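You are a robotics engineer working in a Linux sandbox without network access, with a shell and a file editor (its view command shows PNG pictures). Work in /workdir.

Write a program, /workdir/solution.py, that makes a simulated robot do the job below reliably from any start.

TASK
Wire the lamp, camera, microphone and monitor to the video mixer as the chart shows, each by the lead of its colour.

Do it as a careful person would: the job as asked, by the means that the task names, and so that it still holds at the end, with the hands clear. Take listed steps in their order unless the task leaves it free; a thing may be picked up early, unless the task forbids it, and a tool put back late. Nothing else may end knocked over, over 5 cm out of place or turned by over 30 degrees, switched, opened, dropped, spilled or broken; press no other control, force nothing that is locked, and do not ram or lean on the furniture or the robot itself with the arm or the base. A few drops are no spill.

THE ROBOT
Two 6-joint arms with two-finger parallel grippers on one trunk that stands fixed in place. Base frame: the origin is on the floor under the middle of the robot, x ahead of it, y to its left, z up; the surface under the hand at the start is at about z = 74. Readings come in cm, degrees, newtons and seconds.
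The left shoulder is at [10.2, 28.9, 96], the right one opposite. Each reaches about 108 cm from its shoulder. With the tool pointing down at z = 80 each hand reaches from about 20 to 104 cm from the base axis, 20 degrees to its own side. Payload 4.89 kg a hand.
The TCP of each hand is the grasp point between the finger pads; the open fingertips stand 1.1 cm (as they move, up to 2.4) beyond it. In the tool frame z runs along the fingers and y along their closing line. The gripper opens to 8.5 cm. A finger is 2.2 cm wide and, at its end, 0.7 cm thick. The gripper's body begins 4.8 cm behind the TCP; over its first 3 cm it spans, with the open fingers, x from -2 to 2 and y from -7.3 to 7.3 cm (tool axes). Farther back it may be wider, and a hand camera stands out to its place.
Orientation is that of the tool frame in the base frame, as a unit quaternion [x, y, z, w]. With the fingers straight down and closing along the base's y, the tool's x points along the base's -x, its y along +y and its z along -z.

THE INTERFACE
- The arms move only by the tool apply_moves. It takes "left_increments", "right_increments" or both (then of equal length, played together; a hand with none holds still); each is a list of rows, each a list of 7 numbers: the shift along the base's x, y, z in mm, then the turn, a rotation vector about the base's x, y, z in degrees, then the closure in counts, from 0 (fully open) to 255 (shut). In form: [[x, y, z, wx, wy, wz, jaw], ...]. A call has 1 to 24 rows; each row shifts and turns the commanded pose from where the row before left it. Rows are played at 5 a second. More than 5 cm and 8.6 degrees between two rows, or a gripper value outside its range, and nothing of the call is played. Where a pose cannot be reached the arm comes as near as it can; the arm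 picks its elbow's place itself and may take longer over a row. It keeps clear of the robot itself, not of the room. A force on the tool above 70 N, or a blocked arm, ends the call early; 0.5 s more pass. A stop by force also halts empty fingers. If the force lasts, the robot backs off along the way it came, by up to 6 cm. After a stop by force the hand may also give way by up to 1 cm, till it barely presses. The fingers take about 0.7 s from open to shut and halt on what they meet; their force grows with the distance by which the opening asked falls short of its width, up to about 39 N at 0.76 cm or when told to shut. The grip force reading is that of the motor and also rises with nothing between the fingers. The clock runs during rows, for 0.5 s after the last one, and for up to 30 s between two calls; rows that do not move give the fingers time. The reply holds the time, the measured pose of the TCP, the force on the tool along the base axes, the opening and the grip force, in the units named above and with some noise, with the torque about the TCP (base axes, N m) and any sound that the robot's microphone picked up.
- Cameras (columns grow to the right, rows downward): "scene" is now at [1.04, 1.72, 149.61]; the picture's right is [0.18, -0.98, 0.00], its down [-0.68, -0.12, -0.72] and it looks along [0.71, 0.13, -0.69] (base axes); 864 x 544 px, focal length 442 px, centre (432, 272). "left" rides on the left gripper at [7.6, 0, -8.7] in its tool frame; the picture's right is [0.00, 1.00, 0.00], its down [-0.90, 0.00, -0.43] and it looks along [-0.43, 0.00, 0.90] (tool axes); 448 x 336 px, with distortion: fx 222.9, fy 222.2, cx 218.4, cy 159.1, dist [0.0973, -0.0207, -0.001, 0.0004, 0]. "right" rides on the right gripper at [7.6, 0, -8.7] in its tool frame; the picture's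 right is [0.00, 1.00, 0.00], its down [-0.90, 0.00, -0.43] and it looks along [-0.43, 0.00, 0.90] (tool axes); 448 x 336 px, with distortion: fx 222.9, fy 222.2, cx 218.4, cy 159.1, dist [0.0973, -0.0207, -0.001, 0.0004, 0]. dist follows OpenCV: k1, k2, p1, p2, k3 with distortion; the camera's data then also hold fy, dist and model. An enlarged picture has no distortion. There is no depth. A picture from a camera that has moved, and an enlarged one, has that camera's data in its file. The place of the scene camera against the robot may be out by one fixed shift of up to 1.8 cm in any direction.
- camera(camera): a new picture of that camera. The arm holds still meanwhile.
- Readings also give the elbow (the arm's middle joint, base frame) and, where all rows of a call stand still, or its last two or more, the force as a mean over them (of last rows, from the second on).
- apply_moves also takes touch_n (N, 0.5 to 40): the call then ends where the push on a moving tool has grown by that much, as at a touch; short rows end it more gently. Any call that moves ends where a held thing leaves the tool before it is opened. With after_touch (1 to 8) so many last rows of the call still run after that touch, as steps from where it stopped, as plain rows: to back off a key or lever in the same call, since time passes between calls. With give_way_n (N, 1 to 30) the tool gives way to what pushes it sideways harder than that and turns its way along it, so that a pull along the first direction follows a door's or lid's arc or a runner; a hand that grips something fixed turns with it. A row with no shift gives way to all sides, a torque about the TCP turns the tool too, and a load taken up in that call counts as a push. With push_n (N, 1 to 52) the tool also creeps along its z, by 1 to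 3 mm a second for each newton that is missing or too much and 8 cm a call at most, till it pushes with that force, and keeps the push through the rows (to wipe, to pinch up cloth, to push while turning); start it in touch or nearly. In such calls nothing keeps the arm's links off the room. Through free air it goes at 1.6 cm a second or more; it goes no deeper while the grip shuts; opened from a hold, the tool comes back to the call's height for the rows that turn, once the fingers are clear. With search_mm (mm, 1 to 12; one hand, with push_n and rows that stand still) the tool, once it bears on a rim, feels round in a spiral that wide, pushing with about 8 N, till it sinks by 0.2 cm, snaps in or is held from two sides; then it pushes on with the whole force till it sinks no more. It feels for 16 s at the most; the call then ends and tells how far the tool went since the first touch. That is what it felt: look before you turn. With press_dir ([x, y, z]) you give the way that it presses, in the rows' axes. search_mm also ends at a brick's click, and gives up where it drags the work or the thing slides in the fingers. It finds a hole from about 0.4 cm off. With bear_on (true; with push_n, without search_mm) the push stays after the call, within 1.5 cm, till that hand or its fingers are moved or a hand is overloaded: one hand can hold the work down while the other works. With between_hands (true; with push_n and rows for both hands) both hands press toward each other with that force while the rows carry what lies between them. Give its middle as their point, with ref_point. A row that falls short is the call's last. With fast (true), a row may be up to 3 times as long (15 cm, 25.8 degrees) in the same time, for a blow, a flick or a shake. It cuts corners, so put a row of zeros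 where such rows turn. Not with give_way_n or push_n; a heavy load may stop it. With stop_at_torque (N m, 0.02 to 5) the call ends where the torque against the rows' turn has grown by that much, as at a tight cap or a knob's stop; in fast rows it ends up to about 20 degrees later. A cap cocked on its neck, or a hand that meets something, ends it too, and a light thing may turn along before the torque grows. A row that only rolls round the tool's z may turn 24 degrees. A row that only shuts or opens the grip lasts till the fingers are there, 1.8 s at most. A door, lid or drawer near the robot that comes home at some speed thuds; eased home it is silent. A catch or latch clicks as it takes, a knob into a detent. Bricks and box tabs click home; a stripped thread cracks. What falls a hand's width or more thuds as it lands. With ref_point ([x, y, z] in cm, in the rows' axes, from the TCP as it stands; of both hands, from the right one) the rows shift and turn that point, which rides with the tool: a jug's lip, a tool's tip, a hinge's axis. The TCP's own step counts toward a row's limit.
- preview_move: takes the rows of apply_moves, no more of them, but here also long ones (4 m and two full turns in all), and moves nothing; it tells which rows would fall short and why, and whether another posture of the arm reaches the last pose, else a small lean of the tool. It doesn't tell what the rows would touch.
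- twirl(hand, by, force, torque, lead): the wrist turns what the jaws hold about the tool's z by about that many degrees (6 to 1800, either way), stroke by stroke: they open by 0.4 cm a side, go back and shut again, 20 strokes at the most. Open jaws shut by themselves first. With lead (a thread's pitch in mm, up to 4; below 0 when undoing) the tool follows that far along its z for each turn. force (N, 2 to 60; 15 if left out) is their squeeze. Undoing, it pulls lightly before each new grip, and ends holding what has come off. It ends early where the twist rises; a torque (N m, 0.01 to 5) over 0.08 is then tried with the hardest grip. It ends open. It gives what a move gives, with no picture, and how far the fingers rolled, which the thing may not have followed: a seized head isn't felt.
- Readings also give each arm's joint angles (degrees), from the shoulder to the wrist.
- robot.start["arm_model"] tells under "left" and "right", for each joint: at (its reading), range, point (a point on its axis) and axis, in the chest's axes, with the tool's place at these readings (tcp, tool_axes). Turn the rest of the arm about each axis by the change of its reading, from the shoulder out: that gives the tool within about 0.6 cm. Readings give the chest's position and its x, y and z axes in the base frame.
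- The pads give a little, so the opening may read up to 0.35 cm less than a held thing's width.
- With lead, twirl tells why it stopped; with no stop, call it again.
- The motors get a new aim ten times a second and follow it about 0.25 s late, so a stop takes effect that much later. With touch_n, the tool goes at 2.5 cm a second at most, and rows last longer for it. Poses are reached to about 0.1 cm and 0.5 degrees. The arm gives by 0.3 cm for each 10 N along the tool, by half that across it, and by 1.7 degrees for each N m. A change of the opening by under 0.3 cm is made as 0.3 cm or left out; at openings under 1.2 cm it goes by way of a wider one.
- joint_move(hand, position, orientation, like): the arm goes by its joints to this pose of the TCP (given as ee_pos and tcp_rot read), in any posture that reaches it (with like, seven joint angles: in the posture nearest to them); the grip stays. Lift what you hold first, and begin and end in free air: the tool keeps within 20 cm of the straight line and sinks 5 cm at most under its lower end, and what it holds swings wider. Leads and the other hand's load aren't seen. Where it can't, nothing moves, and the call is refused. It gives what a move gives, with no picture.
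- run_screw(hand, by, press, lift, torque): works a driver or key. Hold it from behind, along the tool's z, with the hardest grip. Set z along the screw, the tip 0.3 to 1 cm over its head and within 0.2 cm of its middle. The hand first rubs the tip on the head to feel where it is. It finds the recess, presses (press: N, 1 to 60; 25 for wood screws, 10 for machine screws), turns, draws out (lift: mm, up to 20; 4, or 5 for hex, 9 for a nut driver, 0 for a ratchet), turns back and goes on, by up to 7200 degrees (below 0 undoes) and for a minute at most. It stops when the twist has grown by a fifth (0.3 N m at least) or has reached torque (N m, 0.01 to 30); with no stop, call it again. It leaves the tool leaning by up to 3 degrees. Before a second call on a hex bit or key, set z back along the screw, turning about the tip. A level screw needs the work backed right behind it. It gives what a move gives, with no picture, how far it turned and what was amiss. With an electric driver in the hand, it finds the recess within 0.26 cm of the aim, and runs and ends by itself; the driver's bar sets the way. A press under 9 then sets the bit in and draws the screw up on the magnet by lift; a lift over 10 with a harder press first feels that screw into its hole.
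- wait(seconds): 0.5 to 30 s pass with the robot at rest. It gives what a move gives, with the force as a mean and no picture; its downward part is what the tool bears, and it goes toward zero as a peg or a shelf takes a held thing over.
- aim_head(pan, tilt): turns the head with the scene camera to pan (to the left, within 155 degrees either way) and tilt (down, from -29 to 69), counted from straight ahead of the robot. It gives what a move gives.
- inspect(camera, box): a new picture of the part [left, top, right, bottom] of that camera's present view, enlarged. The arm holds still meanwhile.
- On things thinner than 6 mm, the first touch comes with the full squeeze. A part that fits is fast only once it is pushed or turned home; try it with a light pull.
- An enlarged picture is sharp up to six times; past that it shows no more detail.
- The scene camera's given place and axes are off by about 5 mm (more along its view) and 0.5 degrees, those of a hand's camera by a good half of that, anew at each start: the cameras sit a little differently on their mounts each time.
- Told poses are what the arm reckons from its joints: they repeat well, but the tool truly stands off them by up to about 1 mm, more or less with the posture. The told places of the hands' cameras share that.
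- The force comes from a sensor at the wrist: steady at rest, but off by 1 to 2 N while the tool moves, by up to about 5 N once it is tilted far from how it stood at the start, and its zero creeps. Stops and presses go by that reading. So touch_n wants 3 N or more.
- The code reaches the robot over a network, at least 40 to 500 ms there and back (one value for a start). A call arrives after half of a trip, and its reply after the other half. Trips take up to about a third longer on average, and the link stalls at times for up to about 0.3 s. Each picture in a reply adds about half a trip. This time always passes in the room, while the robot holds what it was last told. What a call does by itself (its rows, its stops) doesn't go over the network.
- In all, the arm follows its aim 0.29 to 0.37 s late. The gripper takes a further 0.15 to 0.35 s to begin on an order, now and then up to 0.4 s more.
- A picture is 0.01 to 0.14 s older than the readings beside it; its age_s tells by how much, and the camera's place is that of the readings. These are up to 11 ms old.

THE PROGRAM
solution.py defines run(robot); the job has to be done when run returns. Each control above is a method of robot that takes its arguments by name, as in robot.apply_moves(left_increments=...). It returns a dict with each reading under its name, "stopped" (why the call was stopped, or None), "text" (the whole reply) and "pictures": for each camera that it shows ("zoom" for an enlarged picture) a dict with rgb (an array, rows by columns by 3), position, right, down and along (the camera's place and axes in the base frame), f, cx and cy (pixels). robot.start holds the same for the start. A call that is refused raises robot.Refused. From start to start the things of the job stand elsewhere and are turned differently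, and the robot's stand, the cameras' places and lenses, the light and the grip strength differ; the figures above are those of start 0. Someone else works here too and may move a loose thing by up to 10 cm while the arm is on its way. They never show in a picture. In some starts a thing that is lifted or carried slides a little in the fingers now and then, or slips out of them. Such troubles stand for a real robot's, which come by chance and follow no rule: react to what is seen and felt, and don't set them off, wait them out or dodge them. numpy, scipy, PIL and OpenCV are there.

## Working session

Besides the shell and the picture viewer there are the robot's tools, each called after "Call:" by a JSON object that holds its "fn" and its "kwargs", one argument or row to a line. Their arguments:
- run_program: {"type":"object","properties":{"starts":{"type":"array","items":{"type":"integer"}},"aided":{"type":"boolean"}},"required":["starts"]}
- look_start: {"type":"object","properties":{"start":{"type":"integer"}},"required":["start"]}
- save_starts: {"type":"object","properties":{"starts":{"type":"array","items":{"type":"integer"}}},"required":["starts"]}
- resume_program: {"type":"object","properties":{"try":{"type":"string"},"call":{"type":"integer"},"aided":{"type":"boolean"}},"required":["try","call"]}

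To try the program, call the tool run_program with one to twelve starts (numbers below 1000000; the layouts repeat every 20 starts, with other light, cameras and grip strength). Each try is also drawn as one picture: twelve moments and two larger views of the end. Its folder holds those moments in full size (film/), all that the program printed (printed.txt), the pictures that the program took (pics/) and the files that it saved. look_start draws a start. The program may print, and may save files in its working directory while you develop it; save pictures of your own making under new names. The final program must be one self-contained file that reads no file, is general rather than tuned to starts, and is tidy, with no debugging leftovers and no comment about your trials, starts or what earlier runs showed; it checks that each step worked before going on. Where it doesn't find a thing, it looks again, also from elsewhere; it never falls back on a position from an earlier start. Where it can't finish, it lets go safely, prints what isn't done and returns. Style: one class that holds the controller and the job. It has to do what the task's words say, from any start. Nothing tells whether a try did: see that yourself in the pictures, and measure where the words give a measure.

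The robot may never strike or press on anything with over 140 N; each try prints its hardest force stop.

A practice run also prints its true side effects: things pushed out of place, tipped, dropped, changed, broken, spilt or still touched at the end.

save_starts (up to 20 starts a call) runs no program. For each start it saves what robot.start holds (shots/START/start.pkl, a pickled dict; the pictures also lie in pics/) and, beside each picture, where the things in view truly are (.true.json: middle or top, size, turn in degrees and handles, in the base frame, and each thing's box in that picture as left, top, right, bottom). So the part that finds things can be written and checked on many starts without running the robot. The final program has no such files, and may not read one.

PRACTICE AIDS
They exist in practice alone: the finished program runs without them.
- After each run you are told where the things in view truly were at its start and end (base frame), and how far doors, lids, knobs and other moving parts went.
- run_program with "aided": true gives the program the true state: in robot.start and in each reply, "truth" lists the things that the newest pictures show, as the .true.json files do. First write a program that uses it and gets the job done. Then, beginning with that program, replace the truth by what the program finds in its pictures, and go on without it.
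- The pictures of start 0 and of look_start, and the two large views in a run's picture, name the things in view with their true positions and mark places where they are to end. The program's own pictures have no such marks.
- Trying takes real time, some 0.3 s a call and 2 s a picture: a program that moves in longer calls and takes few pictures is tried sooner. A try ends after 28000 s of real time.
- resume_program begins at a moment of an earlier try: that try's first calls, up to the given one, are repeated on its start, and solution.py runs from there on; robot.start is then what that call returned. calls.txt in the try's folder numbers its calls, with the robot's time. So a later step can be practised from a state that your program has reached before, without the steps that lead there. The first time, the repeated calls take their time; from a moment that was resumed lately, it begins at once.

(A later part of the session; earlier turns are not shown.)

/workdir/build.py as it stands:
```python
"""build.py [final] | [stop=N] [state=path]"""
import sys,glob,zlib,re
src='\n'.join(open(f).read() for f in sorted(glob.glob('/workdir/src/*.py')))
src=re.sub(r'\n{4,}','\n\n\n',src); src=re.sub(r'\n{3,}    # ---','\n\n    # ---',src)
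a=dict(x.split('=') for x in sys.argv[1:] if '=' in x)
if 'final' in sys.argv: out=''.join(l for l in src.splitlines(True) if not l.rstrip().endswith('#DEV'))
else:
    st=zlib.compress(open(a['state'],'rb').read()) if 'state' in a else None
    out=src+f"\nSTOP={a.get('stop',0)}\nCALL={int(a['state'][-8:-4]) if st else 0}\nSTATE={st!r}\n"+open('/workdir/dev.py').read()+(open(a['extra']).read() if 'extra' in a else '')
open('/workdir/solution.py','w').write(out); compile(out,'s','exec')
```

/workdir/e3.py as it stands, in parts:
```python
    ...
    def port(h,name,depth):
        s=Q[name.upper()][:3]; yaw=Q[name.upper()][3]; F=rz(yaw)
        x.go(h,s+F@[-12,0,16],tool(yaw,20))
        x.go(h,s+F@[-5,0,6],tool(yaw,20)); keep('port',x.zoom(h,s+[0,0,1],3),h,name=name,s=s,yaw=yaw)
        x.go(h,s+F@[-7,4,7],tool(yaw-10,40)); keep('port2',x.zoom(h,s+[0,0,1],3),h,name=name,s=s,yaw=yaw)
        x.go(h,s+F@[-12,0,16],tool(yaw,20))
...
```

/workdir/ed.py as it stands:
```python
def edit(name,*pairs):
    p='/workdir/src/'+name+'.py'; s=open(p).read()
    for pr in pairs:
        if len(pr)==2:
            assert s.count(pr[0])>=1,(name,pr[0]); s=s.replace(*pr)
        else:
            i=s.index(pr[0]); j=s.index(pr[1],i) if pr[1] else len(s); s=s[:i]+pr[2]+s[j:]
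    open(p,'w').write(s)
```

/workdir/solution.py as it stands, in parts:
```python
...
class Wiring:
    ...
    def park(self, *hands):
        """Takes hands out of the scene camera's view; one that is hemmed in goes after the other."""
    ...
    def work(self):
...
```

View /workdir/runs/085_start532/film.png

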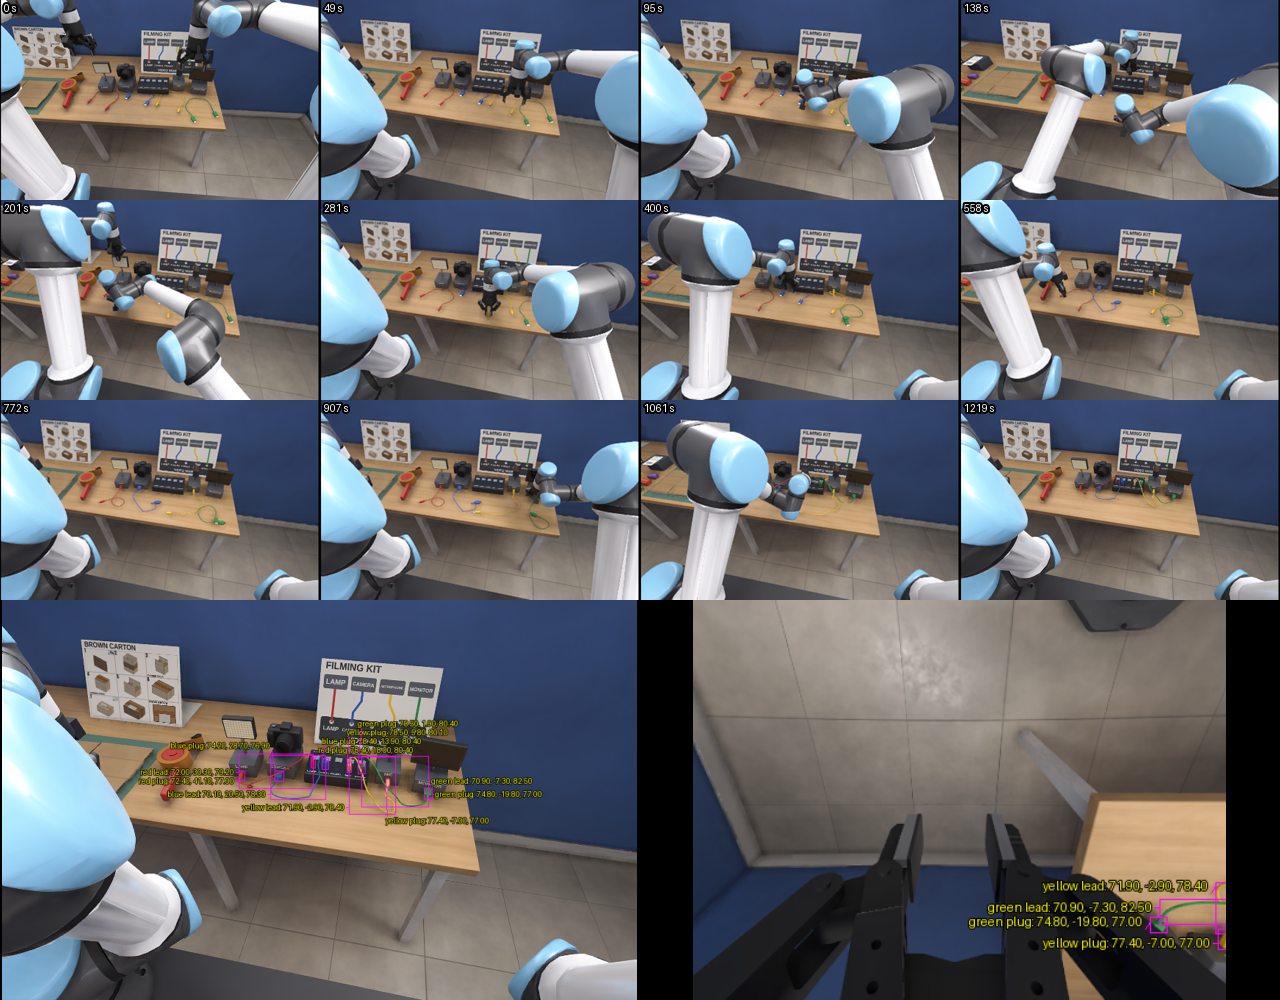

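```bash
cd /workdir && for f in $(grep -l 'STEP press_home' runs/*/log.txt); do d=$(dirname $f); grep 'STEP press_home' $f | while read n rest; do echo "$d $(awk -v n=$n '$1==n && /seated\?/' $f | cut -d' ' -f3- | tr '\n' '|') :: $(awk -v n=$n '$1>n && $1<n+16 && / press /{printf "%s ", $NF}' $f) $(awk -v n=$n '$1>n && $1<n+16 && /heard/{print "SNAP"}' $d/moves.txt)"; done; done | cut -c1-220; awk '$1>=638 && $1<=665' runs/085_start532/moves.txt | cut -c1-200; awk '$1>=638 && $1<=665' runs/085_start532/log.txt | grep 'sight\|press'
```

```text
runs/030_start381 seated? MIC False (0.33, 0.33) 0.97 0.97| :: 0.07 0.29 0.31 0.45 0.64 0.98  
runs/030_start381 seated? LAMP False (0.31, 0.31) 0.99 0.99| :: 0.13 0.31 0.32 0.43  
runs/030_start381 seated? MONITOR False (0.29, 0.29) 1.00 1.00| :: 0.01 0.18 0.35 0.37  
runs/030_start381 seated? LAMP True (0.23, 0.23) 0.99 0.99|seated? CAMERA False (0.17, 0.17) 1.00 1.00| :: 0.03 0.05 0.26 0.36 0.36  
runs/030_start381 seated? CAMERA False (0.17, 0.17) 1.00 1.00|seated? MONITOR True (0.36, 0.36) 1.00 1.00| :: 0.08 0.08 0.11 0.16 0.36 0.44  
runs/030_start381 seated? CAMERA False (0.17, 0.17) 1.00 1.00|seated? MIC True (0.30, 0.30) 0.96 0.96| :: 0.01 0.09 0.33 0.36 0.37  
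runs/030_start381 seated? CAMERA False (0.21, 0.21) 1.00 1.00| :: 0.03 0.20 0.34 0.35 0.46  
runs/030_start381 seated? CAMERA False (0.23, 0.23) 1.00 1.00| :: 0.05 0.28 0.32 0.32  
runs/031_start383 seated? CAMERA False (0.68, 0.68) 0.93 0.93| :: 0.05 0.12 0.18  
runs/031_start383 seated? CAMERA False (0.55, 0.55) 0.96 0.96| :: -0.03 0.06 0.40 0.43  
runs/031_start386 seated? LAMP False (0.27, 0.27) 0.99 0.99| :: 0.05 0.26 0.29  
runs/031_start386 seated? LAMP False (0.20, 0.20) 0.99 0.99| :: 0.04 0.16 0.18  
runs/031_start392 seated? CAMERA False (0.80, 0.80) 0.94 0.96| :: 0.04 0.12 0.16  
runs/031_start392 seated? CAMERA False (0.63, 0.68) 0.76 0.97| :: 0.03 0.07 0.18  
runs/044_start420 seated? LAMP False (0.26, 0.26) 1.00 1.00| :: 0.04 0.09 0.16  
runs/062_start472 seated? LAMP True (0.25, 0.25) 1.00 1.00| :: 0.05 0.13 0.15 0.16 0.18 0.18  
runs/067_start494 seated? MIC False (0.25, 0.20) 0.94 0.99| :: -0.02 -0.01  
runs/073_start486 seated? CAMERA True (0.21, 0.21) 1.00 1.00| :: -0.01 0.13 0.32 0.34 0.36 0.37  
runs/075_start500 seated? LAMP False (0.22, 0.22) 0.97 0.97| :: 0.10 0.13 0.14  
runs/075_start500 seated? LAMP False (0.34, 0.34) 0.99 0.99|seated? LAMP True (0.00, 18.67) 0.00 0.00| :: 0.04 0.06 0.19  
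runs/085_start529 seated? LAMP False (0.22, 0.22) 0.90 0.90| :: 0.02 0.08 0.19  
runs/085_start529 seated? LAMP False (0.22, 0.22) 0.96 0.96| :: 0.10 0.15 0.22  
runs/085_start532 seated? CAMERA False (0.21, 0.22) 1.00 1.00| ::  
runs/085_start532 seated? CAMERA False (0.33, 0.32) 0.81 0.94| :: 0.14 0.23 0.25  
639 l [69.7 28.8 84.1 -1.9 20 0] dev [0.04 0 -0.07] [0.3 0.3 0.3] F [0 0 -1]
641 l [71.6 28.8 84 -2.1 19.9 0] dev [-0.05 0.04 0.04] [-0.1 -0.1 -0] F [1 0 -0]
642 l [73.3 28.7 79.3 -2.1 19.9 0] dev [0.09 -0.03 0.02] [-0.2 -0.3 -0.1] F [-0 -1 2]
643 l [73.3 28.7 79.3 -2.1 19.9 0] dev [0.04 -0.07 -0.01] [0.3 -0 -0.1] F [-1 0 2]
644 l [73.3 28.7 79.3 -2.1 19.9 0] dev [-0.02 -0.12 0.1] [-0.6 0.2 -0.4] F [-1 -1 1] stopped in row 2 (left hand): the held thing left the tool; the commanded pose is now the measured one
645 l [73.3 28.7 79.3 -2.1 19.9 0] dev [0 -0.09 0.05] [-0.7 0.2 -0.4] F [0 0 0]
646 l [71.6 28.8 84 -2.1 19.9 0] dev [-0.03 0.03 -0.03] [0.4 -0.1 0] F [1 0 -1]
647 r [38 -56 103 0 0 0] dev [0.04 -0.04 0.01] [-0.1 -0.2 -0.1] F [0 1 -0]
648 l [38 58 103 0 0 0] dev [0.1 -0.04 -0.03] [-0.2 0 0.2] F [-0 0 -0]
652 l [69.7 28.9 84.1 -2.1 20 0] dev [-0.12 -0.05 0.04] [0.1 0.1 0] F [0 0 -0]
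654 l [71.5 28.8 84 -1.9 19.9 0] dev [0.09 0.06 -0.05] [0.1 0.2 -0] F [0 0 -0]
655 l [73.2 28.8 79.3 -1.9 19.9 0] dev [-0.04 -0.07 -0.02] [-0.1 -0.1 0] F [0 0 -0]
656 l [73.2 28.8 79.3 -1.9 19.9 0] dev [-0.05 -0.07 -0] [-0.1 -0.1 0] F [0 1 0]
657 l [73.5 28.7 79.3 -1.9 19.9 0] dev [-0.16 -0.03 0.04] [-0.2 0.2 -0.2] F [-7 -0 1]
658 l [73.7 28.7 79.3 -1.9 19.9 0] dev [-0.28 -0.04 0.05] [-0.2 0.4 -0.2] F [-10 -0 1]
659 l [73.9 28.7 79.3 -1.9 19.9 0] dev [-0.46 -0.03 0.06] [-0.1 0.7 -0.1] F [-15 2 3]
660 l [73.6 28.7 79.3 -1.9 19.9 0] dev [-0.12 -0.04 0.05] [-0.1 0.4 -0.2] F [-6 -0 0]
661 l [73.6 28.7 79.3 -1.9 19.9 0] dev [-0.12 -0.03 0.06] [-0.1 0.6 -0.3] F [0 0 -0]
662 l [71.9 28.8 84 -1.9 19.9 0] dev [0.15 0.02 -0.07] [0 -0.5 0.3] F [0 0 -1]
663 l [38 58 103 -0 0 0] dev [-0.04 -0.04 0.04] [-0 -0.2 0] F [-0 -0 -0]
638 t1113 STEP press_home CAMERA False
640 t1118 sight CAMERA [75.65 28.65 77.07 -2.08] [-0.02 0.01 0 -0.21] 0.64
651 t1135 STEP press_home CAMERA False
653 t1140 sight CAMERA [75.68 28.67 77.07 -1.93] [0.02 0.02 0 0.15] 0.68
657 t1148 press 0.30 [-7 -0.9 0.7] 0.14
658 t1148 press 0.50 [-9.7 -1 1.2] 0.23
659 t1149 press 0.70 [-15.4 1.1 2.6] 0.25
```

```bash
cd /workdir && grep -l Traceback runs/0{44,46,62,67,75,85}_*/printed.txt; python build.py final && awk 'length>120' solution.py; python unused.py; wc solution.py; grep -n 'DEV\|note(\|open(\|pickle\|print(\|^class ' solution.py; python -m pyflakes solution.py 2>&1 | head; sed -n 66,385p solution.py
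```

```text
unused def __init__
unused local hands_for {'self'}
  1867  12298 102995 solution.py
407:DEVICES = (
601:class Wiring:
619:        self.things = {thing.word: thing for thing in (CHART, MIXER, *DEVICES)}
822:                                 [device.title for device in DEVICES], CHART_PLACES, 0.13)
828:        if len(set(colours)) == len(DEVICES):
829:            self.colours = {device.word: colour for device, colour in zip(DEVICES, colours)}
884:            for pose in (self.scene_error, *(self.poses[device.word] for device in DEVICES)):
889:        words = [device.word for device in DEVICES]
898:                marks = tuple(mark for device, place in zip(DEVICES, places)
920:            for device in sorted(DEVICES, key=lambda d: abs(self.poses[d.word][1])):
960:        row = np.array([self.poses[device.word] for device in DEVICES])
971:        for thing in (MIXER, *DEVICES):
1069:        thing = min((MIXER, *DEVICES), key=lambda t: abs(self.poses[t.word][1] - place[1]) - t.boxes[0, 1, 1])
1138:        for thing in (MIXER, *DEVICES):
1847:                print(f"Setback with the {word} lead: {trouble}" if word else f"Setback: {trouble}")
1857:            print(f"Stopped: {refusal}")
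1862:                   for device in DEVICES for in_mixer in (False, True) if (device.word, in_mixer) not in self.home]
1863:        print("Not plugged in: " + ", ".join(missing) if missing else "All four leads are plugged in.")
python3.13: No module named pyflakes


# ---------------------------------------------------------------- pictures

def make_view(picture, position, axes):
    """A picture with the camera's place and its right, down and along axes as rows."""
    lens = np.array([[picture["f"], 0, picture["cx"]],
                     [0, picture.get("fy") or picture["f"], picture["cy"]], [0, 0, 1]])
    rgb = np.asarray(picture["rgb"], np.float32)
    return Record(rgb=rgb, white=np.sqrt(rgb.min(axis=2)), position=np.asarray(position, float),
                  axes=np.asarray(axes, float), matrix=lens @ np.asarray(axes, float), f=picture["f"])


def told_axes(picture):
    return Rotation.from_matrix([picture["right"], picture["down"], picture["along"]]).as_matrix()


def project(view, points):
    seen = (np.asarray(points) - view.position) @ view.matrix.T
    return seen[..., :2] / seen[..., 2:]


def reframed(view, origin, axes):
    """A view as given in another frame."""
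    return Record(rgb=view.rgb, position=(view.position - origin) @ axes, matrix=view.matrix @ axes)


def most_central(views, point):
    return min(views, key=lambda view: length(project(view, point) - np.divide(view.white.shape[::-1], 2)))


def cropped(view, point, half):
    """The part of a view within half pixels of point."""
    left, top = np.clip(project(view, point) - half, 0, np.subtract(view.white.shape[::-1], 2 * half)).astype(int)
    part = np.s_[top:top + 2 * half, left:left + 2 * half]
    matrix = np.array([[1, 0, -left], [0, 1, -top], [0, 0, 1]]) @ view.matrix
    return Record(rgb=view.rgb[part], white=view.white[part], position=view.position, matrix=matrix, f=view.f)


def disc(size):
    return cv2.getStructuringElement(cv2.MORPH_ELLIPSE, (size, size))


def sample(image, pixels):
    return ndimage.map_coordinates(image, [pixels[..., 1], pixels[..., 0]], order=1, mode="nearest")


def slide_to_height(view, point, height):
    """Where the camera's ray through point meets the given height."""
    ray = point - view.position
    return view.position + ray * (height - view.position[2]) / ray[2]


def rectify(view, image, corner, right, down, size, cell, border=cv2.BORDER_REPLICATE):
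    """The image as it would lie on a plane, in cells counted from corner."""
    mapping = view.matrix @ np.column_stack([right * cell, down * cell, corner - view.position])
    shrink = view.f * cell / length(corner - view.position)
    if shrink > 1.5:
        image = cv2.GaussianBlur(image, (0, 0), 0.35 * shrink)
    return cv2.warpPerspective(image, mapping, tuple(int(n) for n in size),
                               flags=cv2.INTER_LINEAR | cv2.WARP_INVERSE_MAP, borderMode=border)


# ---------------------------------------------------------------- printed faces
# A face carries marks (shape, right, up, size) and has a pose (x, y, z, yaw).

def arc(first, last):
    return tuple(v for a in np.radians(np.linspace(first, last, 16))
                 for v in (39 + 27 * np.cos(a), 34.5 + 29 * np.sin(a)))


# Advance and strokes of bold capitals, in hundredths of the type size.
LETTERS = {
    "A": (72, (9, 6, 33, 63, 39, 63, 63, 6), (20, 23, 52, 23)),
    "C": (72, arc(32, 328)),
    "E": (67, (57, 63, 14, 63, 14, 6, 58, 6), (14, 35, 54, 35)),
    "H": (72, (14, 6, 14, 63), (58, 6, 58, 63), (14, 35, 58, 35)),
    "I": (28, (14, 6, 14, 63)),
    "L": (61, (14, 63, 14, 6, 53, 6)),
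    "M": (83, (13, 6, 13, 63, 22, 63, 41.5, 6, 61, 63, 70, 63, 70, 6)),
    "N": (72, (13, 6, 13, 63, 18, 63, 54, 6, 59, 6, 59, 63)),
    "O": (78, arc(0, 360)),
    "P": (67, (14, 6, 14, 63, 42, 63, 52, 58, 56, 47, 52, 35, 42, 30, 14, 30)),
    "R": (72, (14, 6, 14, 63, 46, 63, 56, 58, 59, 48, 55, 37, 45, 32, 14, 32), (43, 32, 61, 6)),
    "S": (67, (54, 53, 46, 62, 33, 64, 19, 61, 13, 51, 19, 41, 48, 30, 56, 20, 50, 9, 34, 5, 19, 8, 10, 18)),
    "T": (61, (6, 63, 55, 63), (30.5, 63, 30.5, 6)),
}


def label(word, right, up, size, widest):
    """The mark for a word, set smaller where it would grow wider than widest."""
    return word, right, up, min(size, 100 * widest / sum(LETTERS[c][0] for c in word))


def strokes(shape, right, up, size):
    """The lines of a mark as (points, thickness); thickness 0 fills them."""
    square = np.array([(-1, -1), (1, -1), (1, 1), (-1, 1), (-1, -1)]) / 2
    if shape == "block":
        lines = [(square * size, 0)]
    elif shape == "slot":
        lines = [(square * size, 0.07)]
    elif shape == "ring":
        lines = [(np.array([heading(a)[:2] for a in range(0, 361, 20)]) * size / 2, 0.07)]
    else:
        lines, pen = [], -sum(LETTERS[c][0] for c in shape) / 2
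        for advance, *paths in (LETTERS[c] for c in shape):
            lines += [((np.reshape(p, (-1, 2)) + (pen, -34.5)) * size / 100, 0.13 * size) for p in paths]
            pen += advance
    return [(points + (right, up), thickness) for points, thickness in lines]


def band_pass(image):
    return cv2.GaussianBlur(image, (0, 0), 0.9) - cv2.GaussianBlur(image, (0, 0), 3.5)


@lru_cache(maxsize=None)
def stencil(marks, cell):
    """How the marks should look in cells of this size, and the (right, up) of the first cell."""
    lines = [line for mark in marks for line in strokes(*mark)]
    points = np.vstack([p for p, _ in lines])
    low, high = points.min(axis=0) - 0.45, points.max(axis=0) + 0.45
    columns, rows = np.ceil((high - low) / cell).astype(int)
    fine = 8
    canvas = np.zeros((rows * fine, columns * fine), np.uint8)
    for points, thickness in lines:
        pixels = (points - (low[0], high[1])) * (1, -1) * fine / cell + (fine - 1) / 2
        pixels = [np.round(pixels * 16).astype(np.int32)]
        if thickness:
            cv2.polylines(canvas, pixels, False, 255, max(1, round(thickness * fine / cell)), shift=4)
        else:
            cv2.fillPoly(canvas, pixels, 255, shift=4)
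    pattern = band_pass(cv2.resize(canvas, (columns, rows), interpolation=cv2.INTER_AREA).astype(np.float32))
    return pattern - pattern.mean(), (low[0], high[1])


def face_axes(face, pose):
    """The right and up directions on a face."""
    turn = about_z(pose[3])
    return -turn[:, 1], turn @ about_y(-face.slope)[:, 0]


def match_marks(view, face, marks, pose, cell, reach=0.0):
    """Slides the marks in their plane by up to reach: the best likeness and the face's origin there."""
    pattern, (left, top) = stencil(marks, cell)
    right, up = face_axes(face, pose)
    extra = int(reach / cell)
    corner = pose[:3] + right * (left - extra * cell) + up * (top + extra * cell)
    seen = rectify(view, view.white, corner, right, -up, np.add(pattern.shape[::-1], 2 * extra), cell)
    seen = band_pass(seen) * face.ink
    seen /= np.sqrt(cv2.GaussianBlur(seen * seen, (0, 0), 5) + 0.15 ** 2)
    energy = cv2.boxFilter(seen * seen, -1, pattern.shape[::-1], anchor=(0, 0), normalize=False)
    likeness = cv2.matchTemplate(seen, pattern / np.linalg.norm(pattern), cv2.TM_CCORR)
    likeness /= np.sqrt(np.maximum(energy[:2 * extra + 1, :2 * extra + 1], 0.02 * pattern.size))
    _, best, _, (column, row) = cv2.minMaxLoc(likeness)
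    return best, pose[:3] + (right * (column - extra) - up * (row - extra)) * cell


def fit_face(views, face, marks, pose, cell, free=(1, 1, 0, 1)):
    """Refines a face's pose; free scales the steps across, toward the camera, along its ray and in yaw."""
    ray = unit(pose[:3] - views[0].position)
    steps = np.array([[*heading(pose[3] + 90) * cell, 0], [*heading(pose[3]) * cell, 0],
                      [*ray * 3 * cell, 0], [0, 0, 0, 1.5]])
    steps = np.array([step * k for step, k in zip(steps, free) if k])
    return climb(lambda p: np.mean([match_marks(v, face, marks, p, cell)[0] for v in views]), pose, steps)


def find_face(views, face, marks, guesses, cell, reach, possible=lambda place: True):
    """Looks for a face around each guessed pose: the best pose and its likeness."""
    found = []
    for view, guess in product(views, guesses):
        margin = reach * view.f / length(guess[:3] - view.position) / 2
        pixel = project(view, guess[:3])
        if np.all(pixel > -margin) and np.all(pixel < np.add(view.white.shape[::-1], margin)):
            likeness, place = match_marks(view, face, marks, guess, cell, reach)
            place = slide_to_height(view, place, guess[2])
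            if possible(place):
                found.append((likeness, view, np.append(place, guess[3])))
    distinct = []
    for _, view, pose in sorted(found, key=lambda f: -f[0]):
        if len(distinct) < 6 and sum(length(pose[:3] - other[:3]) < 2 for _, other in distinct) < 2:
            distinct.append((view, pose))
    fits = [fit_face([view], face, marks, pose, cell) for view, pose in distinct]
    return max(fits, key=lambda f: f[1], default=(None, 0.0))


# ---------------------------------------------------------------- outlines of plugs and fingers

COLOURS = ("red", "blue", "yellow", "green")
BODY_LENGTH, BODY_THICKNESS, SLEEVE_LENGTH = 3.0, 1.2, 1.0


def ramp(values, low, high):
    return np.clip((values - low) / (high - low), 0, 1)


def colour_map(rgb, colour, *more):
    """From 0 to 1, how much each pixel has a lead's colour, or one of several."""
    if more:
        return np.maximum(colour_map(rgb, colour), colour_map(rgb, *more))
    r, g, b = np.moveaxis(rgb, -1, 0)
    if colour == "yellow":
        main = np.minimum(r, g)
        return np.maximum(ramp((main - b - np.abs(r - g)) / (main + 30), 0.15, 0.34),
                          ramp((main - b - np.maximum(g - r, 0)) / (main + 15), 0.44, 0.6))
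    main, *rest = {"red": (r, g, b), "green": (g, r, b), "blue": (b, r, g)}[colour]
    low = {"red": 0.28, "green": 0.05, "blue": 0.12}[colour]
    glare = ramp(main, 215, 245)
    return ramp((main - np.maximum(*rest)) / (main + 30), low, low + 0.24 - 0.13 * glare)


def wood_map(rgb):
    """Which pixels show the table's top, washed out or not."""
    r, g, b = np.moveaxis(rgb, -1, 0)
    warmth = (r - b) / (r + 30) + 0.15 * ramp(g, 200, 230)
    return np.float32((warmth > 0.2) & (warmth < 0.55) & (g > 0.6 * r) & (r > 0.5 * np.percentile(r, 80)))


def rounded_box(size, radius):
    around = np.array([heading(a) * np.cos(e) + UP * np.sin(e)
                       for a in (0, 30, 60, 90) for e in np.radians((0, 30, 60))] + [UP])
    corner = np.asarray(size) / 2 - radius + radius * around
    return np.vstack([corner * signs for signs in product((-1, 1), repeat=3)])


def plug_solids(width, tip_size):
    """A plug's body, sleeve and metal tip about the body's middle, with the tip toward x."""
    sleeve = [(-BODY_LENGTH / 2 - back, *heading(a)[:2] * radius)
              for back, radius in ((0, 0.4), (SLEEVE_LENGTH, 0.26)) for a in range(0, 360, 30)]
    return (rounded_box((BODY_LENGTH, width, BODY_THICKNESS), 0.2 if width > 2 else 0.3), np.array(sleeve),
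            rounded_box(tip_size, 0.05) + ((BODY_LENGTH + tip_size[0]) / 2, 0, 0))


def pad_solids(opening):
    """The two pads of the open gripper in the tool frame."""
    shape = [(side * (0.6 + 0.5 * np.cos(a)), 0.65 + 0.5 * np.sin(a))
             for side in (-1, 1) for a in np.radians(range(0, 91, 15))] + [(-1.1, -2.6), (1.1, -2.6)]
    return [np.array([(x, side * (opening / 2 + y), z) for x, z in shape for y in (0, 0.68)]) for side in (-1, 1)]


def outline(view, solid):
    """Points along a convex solid's outline in the picture, their outward normals, and its length."""
    pixels = project(view, solid)
    hull = pixels[cv2.convexHull(pixels.astype(np.float32), returnPoints=False)[:, 0]]
    edges = np.roll(hull, -1, axis=0) - hull
    sizes = length(edges) + 1e-9
    ends = np.cumsum(sizes)
    along = (np.arange(160) + 0.5) * ends[-1] / 160
    k = np.searchsorted(ends, along)
    ways = edges[k] / sizes[k, None]
    return hull[k] + ways * (along - ends[k] + sizes[k])[:, None], ways[:, ::-1] * (1, -1), ends[-1]


def edge_contrast(view, image, gap, solids, cover=None):
    """How much higher the image is just inside the solids' outlines than outside; cover should be low inside."""
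    lines = [outline(view, solid) for solid in solids]
    whole, total = sum(size for _, _, size in lines), 0.0
    if cover is not None:
        rim, out, size = outline(view, cover)
        total += size * np.mean(sample(image, rim + gap * out) - sample(image, rim - gap * out))
    for points, normals, size in lines:
        steps = sample(image, points - gap * normals) - sample(image, points + gap * normals)
        if cover is not None:
            beyond = np.max(points @ out[::4].T - np.sum(rim * out, axis=1)[::4], axis=1)
            steps = steps * np.clip(beyond / 3, 0, 1)
        total += size * np.mean(steps)
    return total / whole


def fit_outline(views, maps, solids, start, steps, blurs):
    """Moves solids(parameters, view), from coarse to fine, onto the edges in each view's map."""
    def contrast(images, blur, p):
        return np.mean([edge_contrast(view, image, blur, *solids(p, view)) for view, image in zip(views, images)])

    for blur in blurs:
        images = [cv2.GaussianBlur(image, (0, 0), 0.7 * blur) for image in maps]
        start, score = climb(partial(contrast, images, blur), start, np.asarray(steps) * blur / blurs[0])
    return start, score


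def plug_axes(pose):
    """A plug's pose is its body's middle, the bearing of its tip and how far the tip dips."""
    return about_z(pose[3]) @ about_y(pose[4])


def fit_plug(views, colours, kind, pose, steps, blurs):
    """Refines a plug's pose, and tells how well it fits."""
    def solids(p, view):
        axes = plug_axes(p)
        body, sleeve, tip = (solid @ axes.T + p[:3] for solid in kind.solids)
        return (body, sleeve), tip if (view.position - p[:3]) @ axes[:, 0] > BODY_LENGTH / 2 else None

    return fit_outline(views, [colour_map(v.rgb, *colours) for v in views], solids, pose, steps, blurs)


def fit_mount(views, opening):
    """The turn and shift that bring the pads to where they show in tool-frame views over different ground."""
    signs = [np.dstack([view.rgb[..., 0] - 0.7 * view.rgb[..., 2], view.rgb[..., 0]]) for view in views]
    wood = [np.min(sign / np.percentile(sign, 70, axis=(0, 1)), axis=2) for sign in signs]
    finger = cv2.morphologyEx(1 - ramp(np.max(wood, axis=0), 0.31, 0.93), cv2.MORPH_CLOSE, disc(25))
    view = views[0]
    pads = pad_solids(opening)

    def turn(p):
        return Rotation.from_rotvec(unit(view.position) * p[3], degrees=True).as_matrix()

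    best, score = fit_outline([view], [finger], lambda p, _: ([pad @ turn(p).T + p[:3] for pad in pads],),
                              np.zeros(4), (0.25, 0.25, 0.25, 1.0), (10, 4, 1.5))
    return turn(best), best[:3], score


# ---------------------------------------------------------------- the kit

def describe_plug(width, tip_size, socket):
    solids = plug_solids(width, tip_size)
    boxes = np.array([(solid.min(axis=0), solid.max(axis=0)) for solid in solids])
    return Record(width=width, tip=tip_size[0], solids=solids, boxes=boxes, socket=socket)


FLAT = describe_plug(2.1, (0.9, 1.4, 0.45), ("slot", (1.61, 0.65)))
BARREL = describe_plug(1.2, (1.0, 0.55, 0.55), ("ring", 0.74))
```

```bash
cd /workdir && cat > e4.py <<'E'
from ed import edit
edit('a_geometry',('''Lengths are in cm, angles''','''The chart gives each device's colour and the mixer's print its port. Leads that lie under a device or across
one another are drawn free first. Each plug is pushed till it snaps home, and is looked at after every later step.

Lengths are in cm, angles'''))
edit('f_job',('''    def hands_for(self, place):
''','''    @staticmethod
    def hands_for(place):
        """The hands, the one on a place's side first."""
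'''))
edit('g_act',('''except RuntimeError as trouble:''','''except (RuntimeError, ValueError) as trouble:'''),
('''        with suppress(RuntimeError):
            self.park()
        missing''','''        with suppress(RuntimeError, self.robot.Refused):
            self.park()
        missing'''),
('''    def work(self):
''','''    def work(self):
        """Does step after step; after a setback it lets go and looks again."""
'''))
E
python e4.py && python build.py final && awk 'length>120' solution.py; python unused.py; rm -rf src_086; cp -r src src_086; md5sum solution.py; tail -50 solution.py
```

```text
unused def __init__
28c557da0e01f284b5492c5cecf945cb  solution.py
    def recover(self):
        """Lays whatever a hand holds back on the table."""
        for hand, hold in self.held.items():
            if hold is None:
                continue
            with suppress(RuntimeError):
                if self.reading[hand + "_grip_width"] > 0.3 and length(self.aim[hand][:3] - hold.taken_at[:3]) > 2.6:
                    self.carry(hand, shifted(hold.taken_at, 3 * UP), self.aim[hand][2] - self.table)
                    self.put_down(hand, hold.taken_at)
            for _ in range(3):
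                with suppress(RuntimeError):
                    if self.held[hand]:
                        self.move(hand, shifted(self.aim[hand], 0.3 * UP))
                        self.leave_lying(hand)

    def work(self):
        """Does step after step; after a setback it lets go and looks again."""
        for _ in range(self.MOST_STEPS):
            word = None
            try:
                if not self.oriented:
                    self.get_bearings()
                self.survey()
                action = self.next_step()
                if action is None:
                    return
                word = action.args[0]
                action()
            except (RuntimeError, ValueError) as trouble:
                print(f"Setback with the {word} lead: {trouble}" if word else f"Setback: {trouble}")
                self.setbacks[word] += 1
                self.recover()
                if self.setbacks[None] > 3:
                    return

    def run(self):
        try:
            self.work()
        except self.robot.Refused as refusal:
            print(f"Stopped: {refusal}")
            self.recover()
        with suppress(RuntimeError, self.robot.Refused):
            self.park()
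        missing = [f"{device.word} lead at the {'mixer' if in_mixer else 'device'}"
                   for device in DEVICES for in_mixer in (False, True) if (device.word, in_mixer) not in self.home]
        print("Not plugged in: " + ", ".join(missing) if missing else "All four leads are plugged in.")


def run(robot):
    Wiring(robot).run()
```

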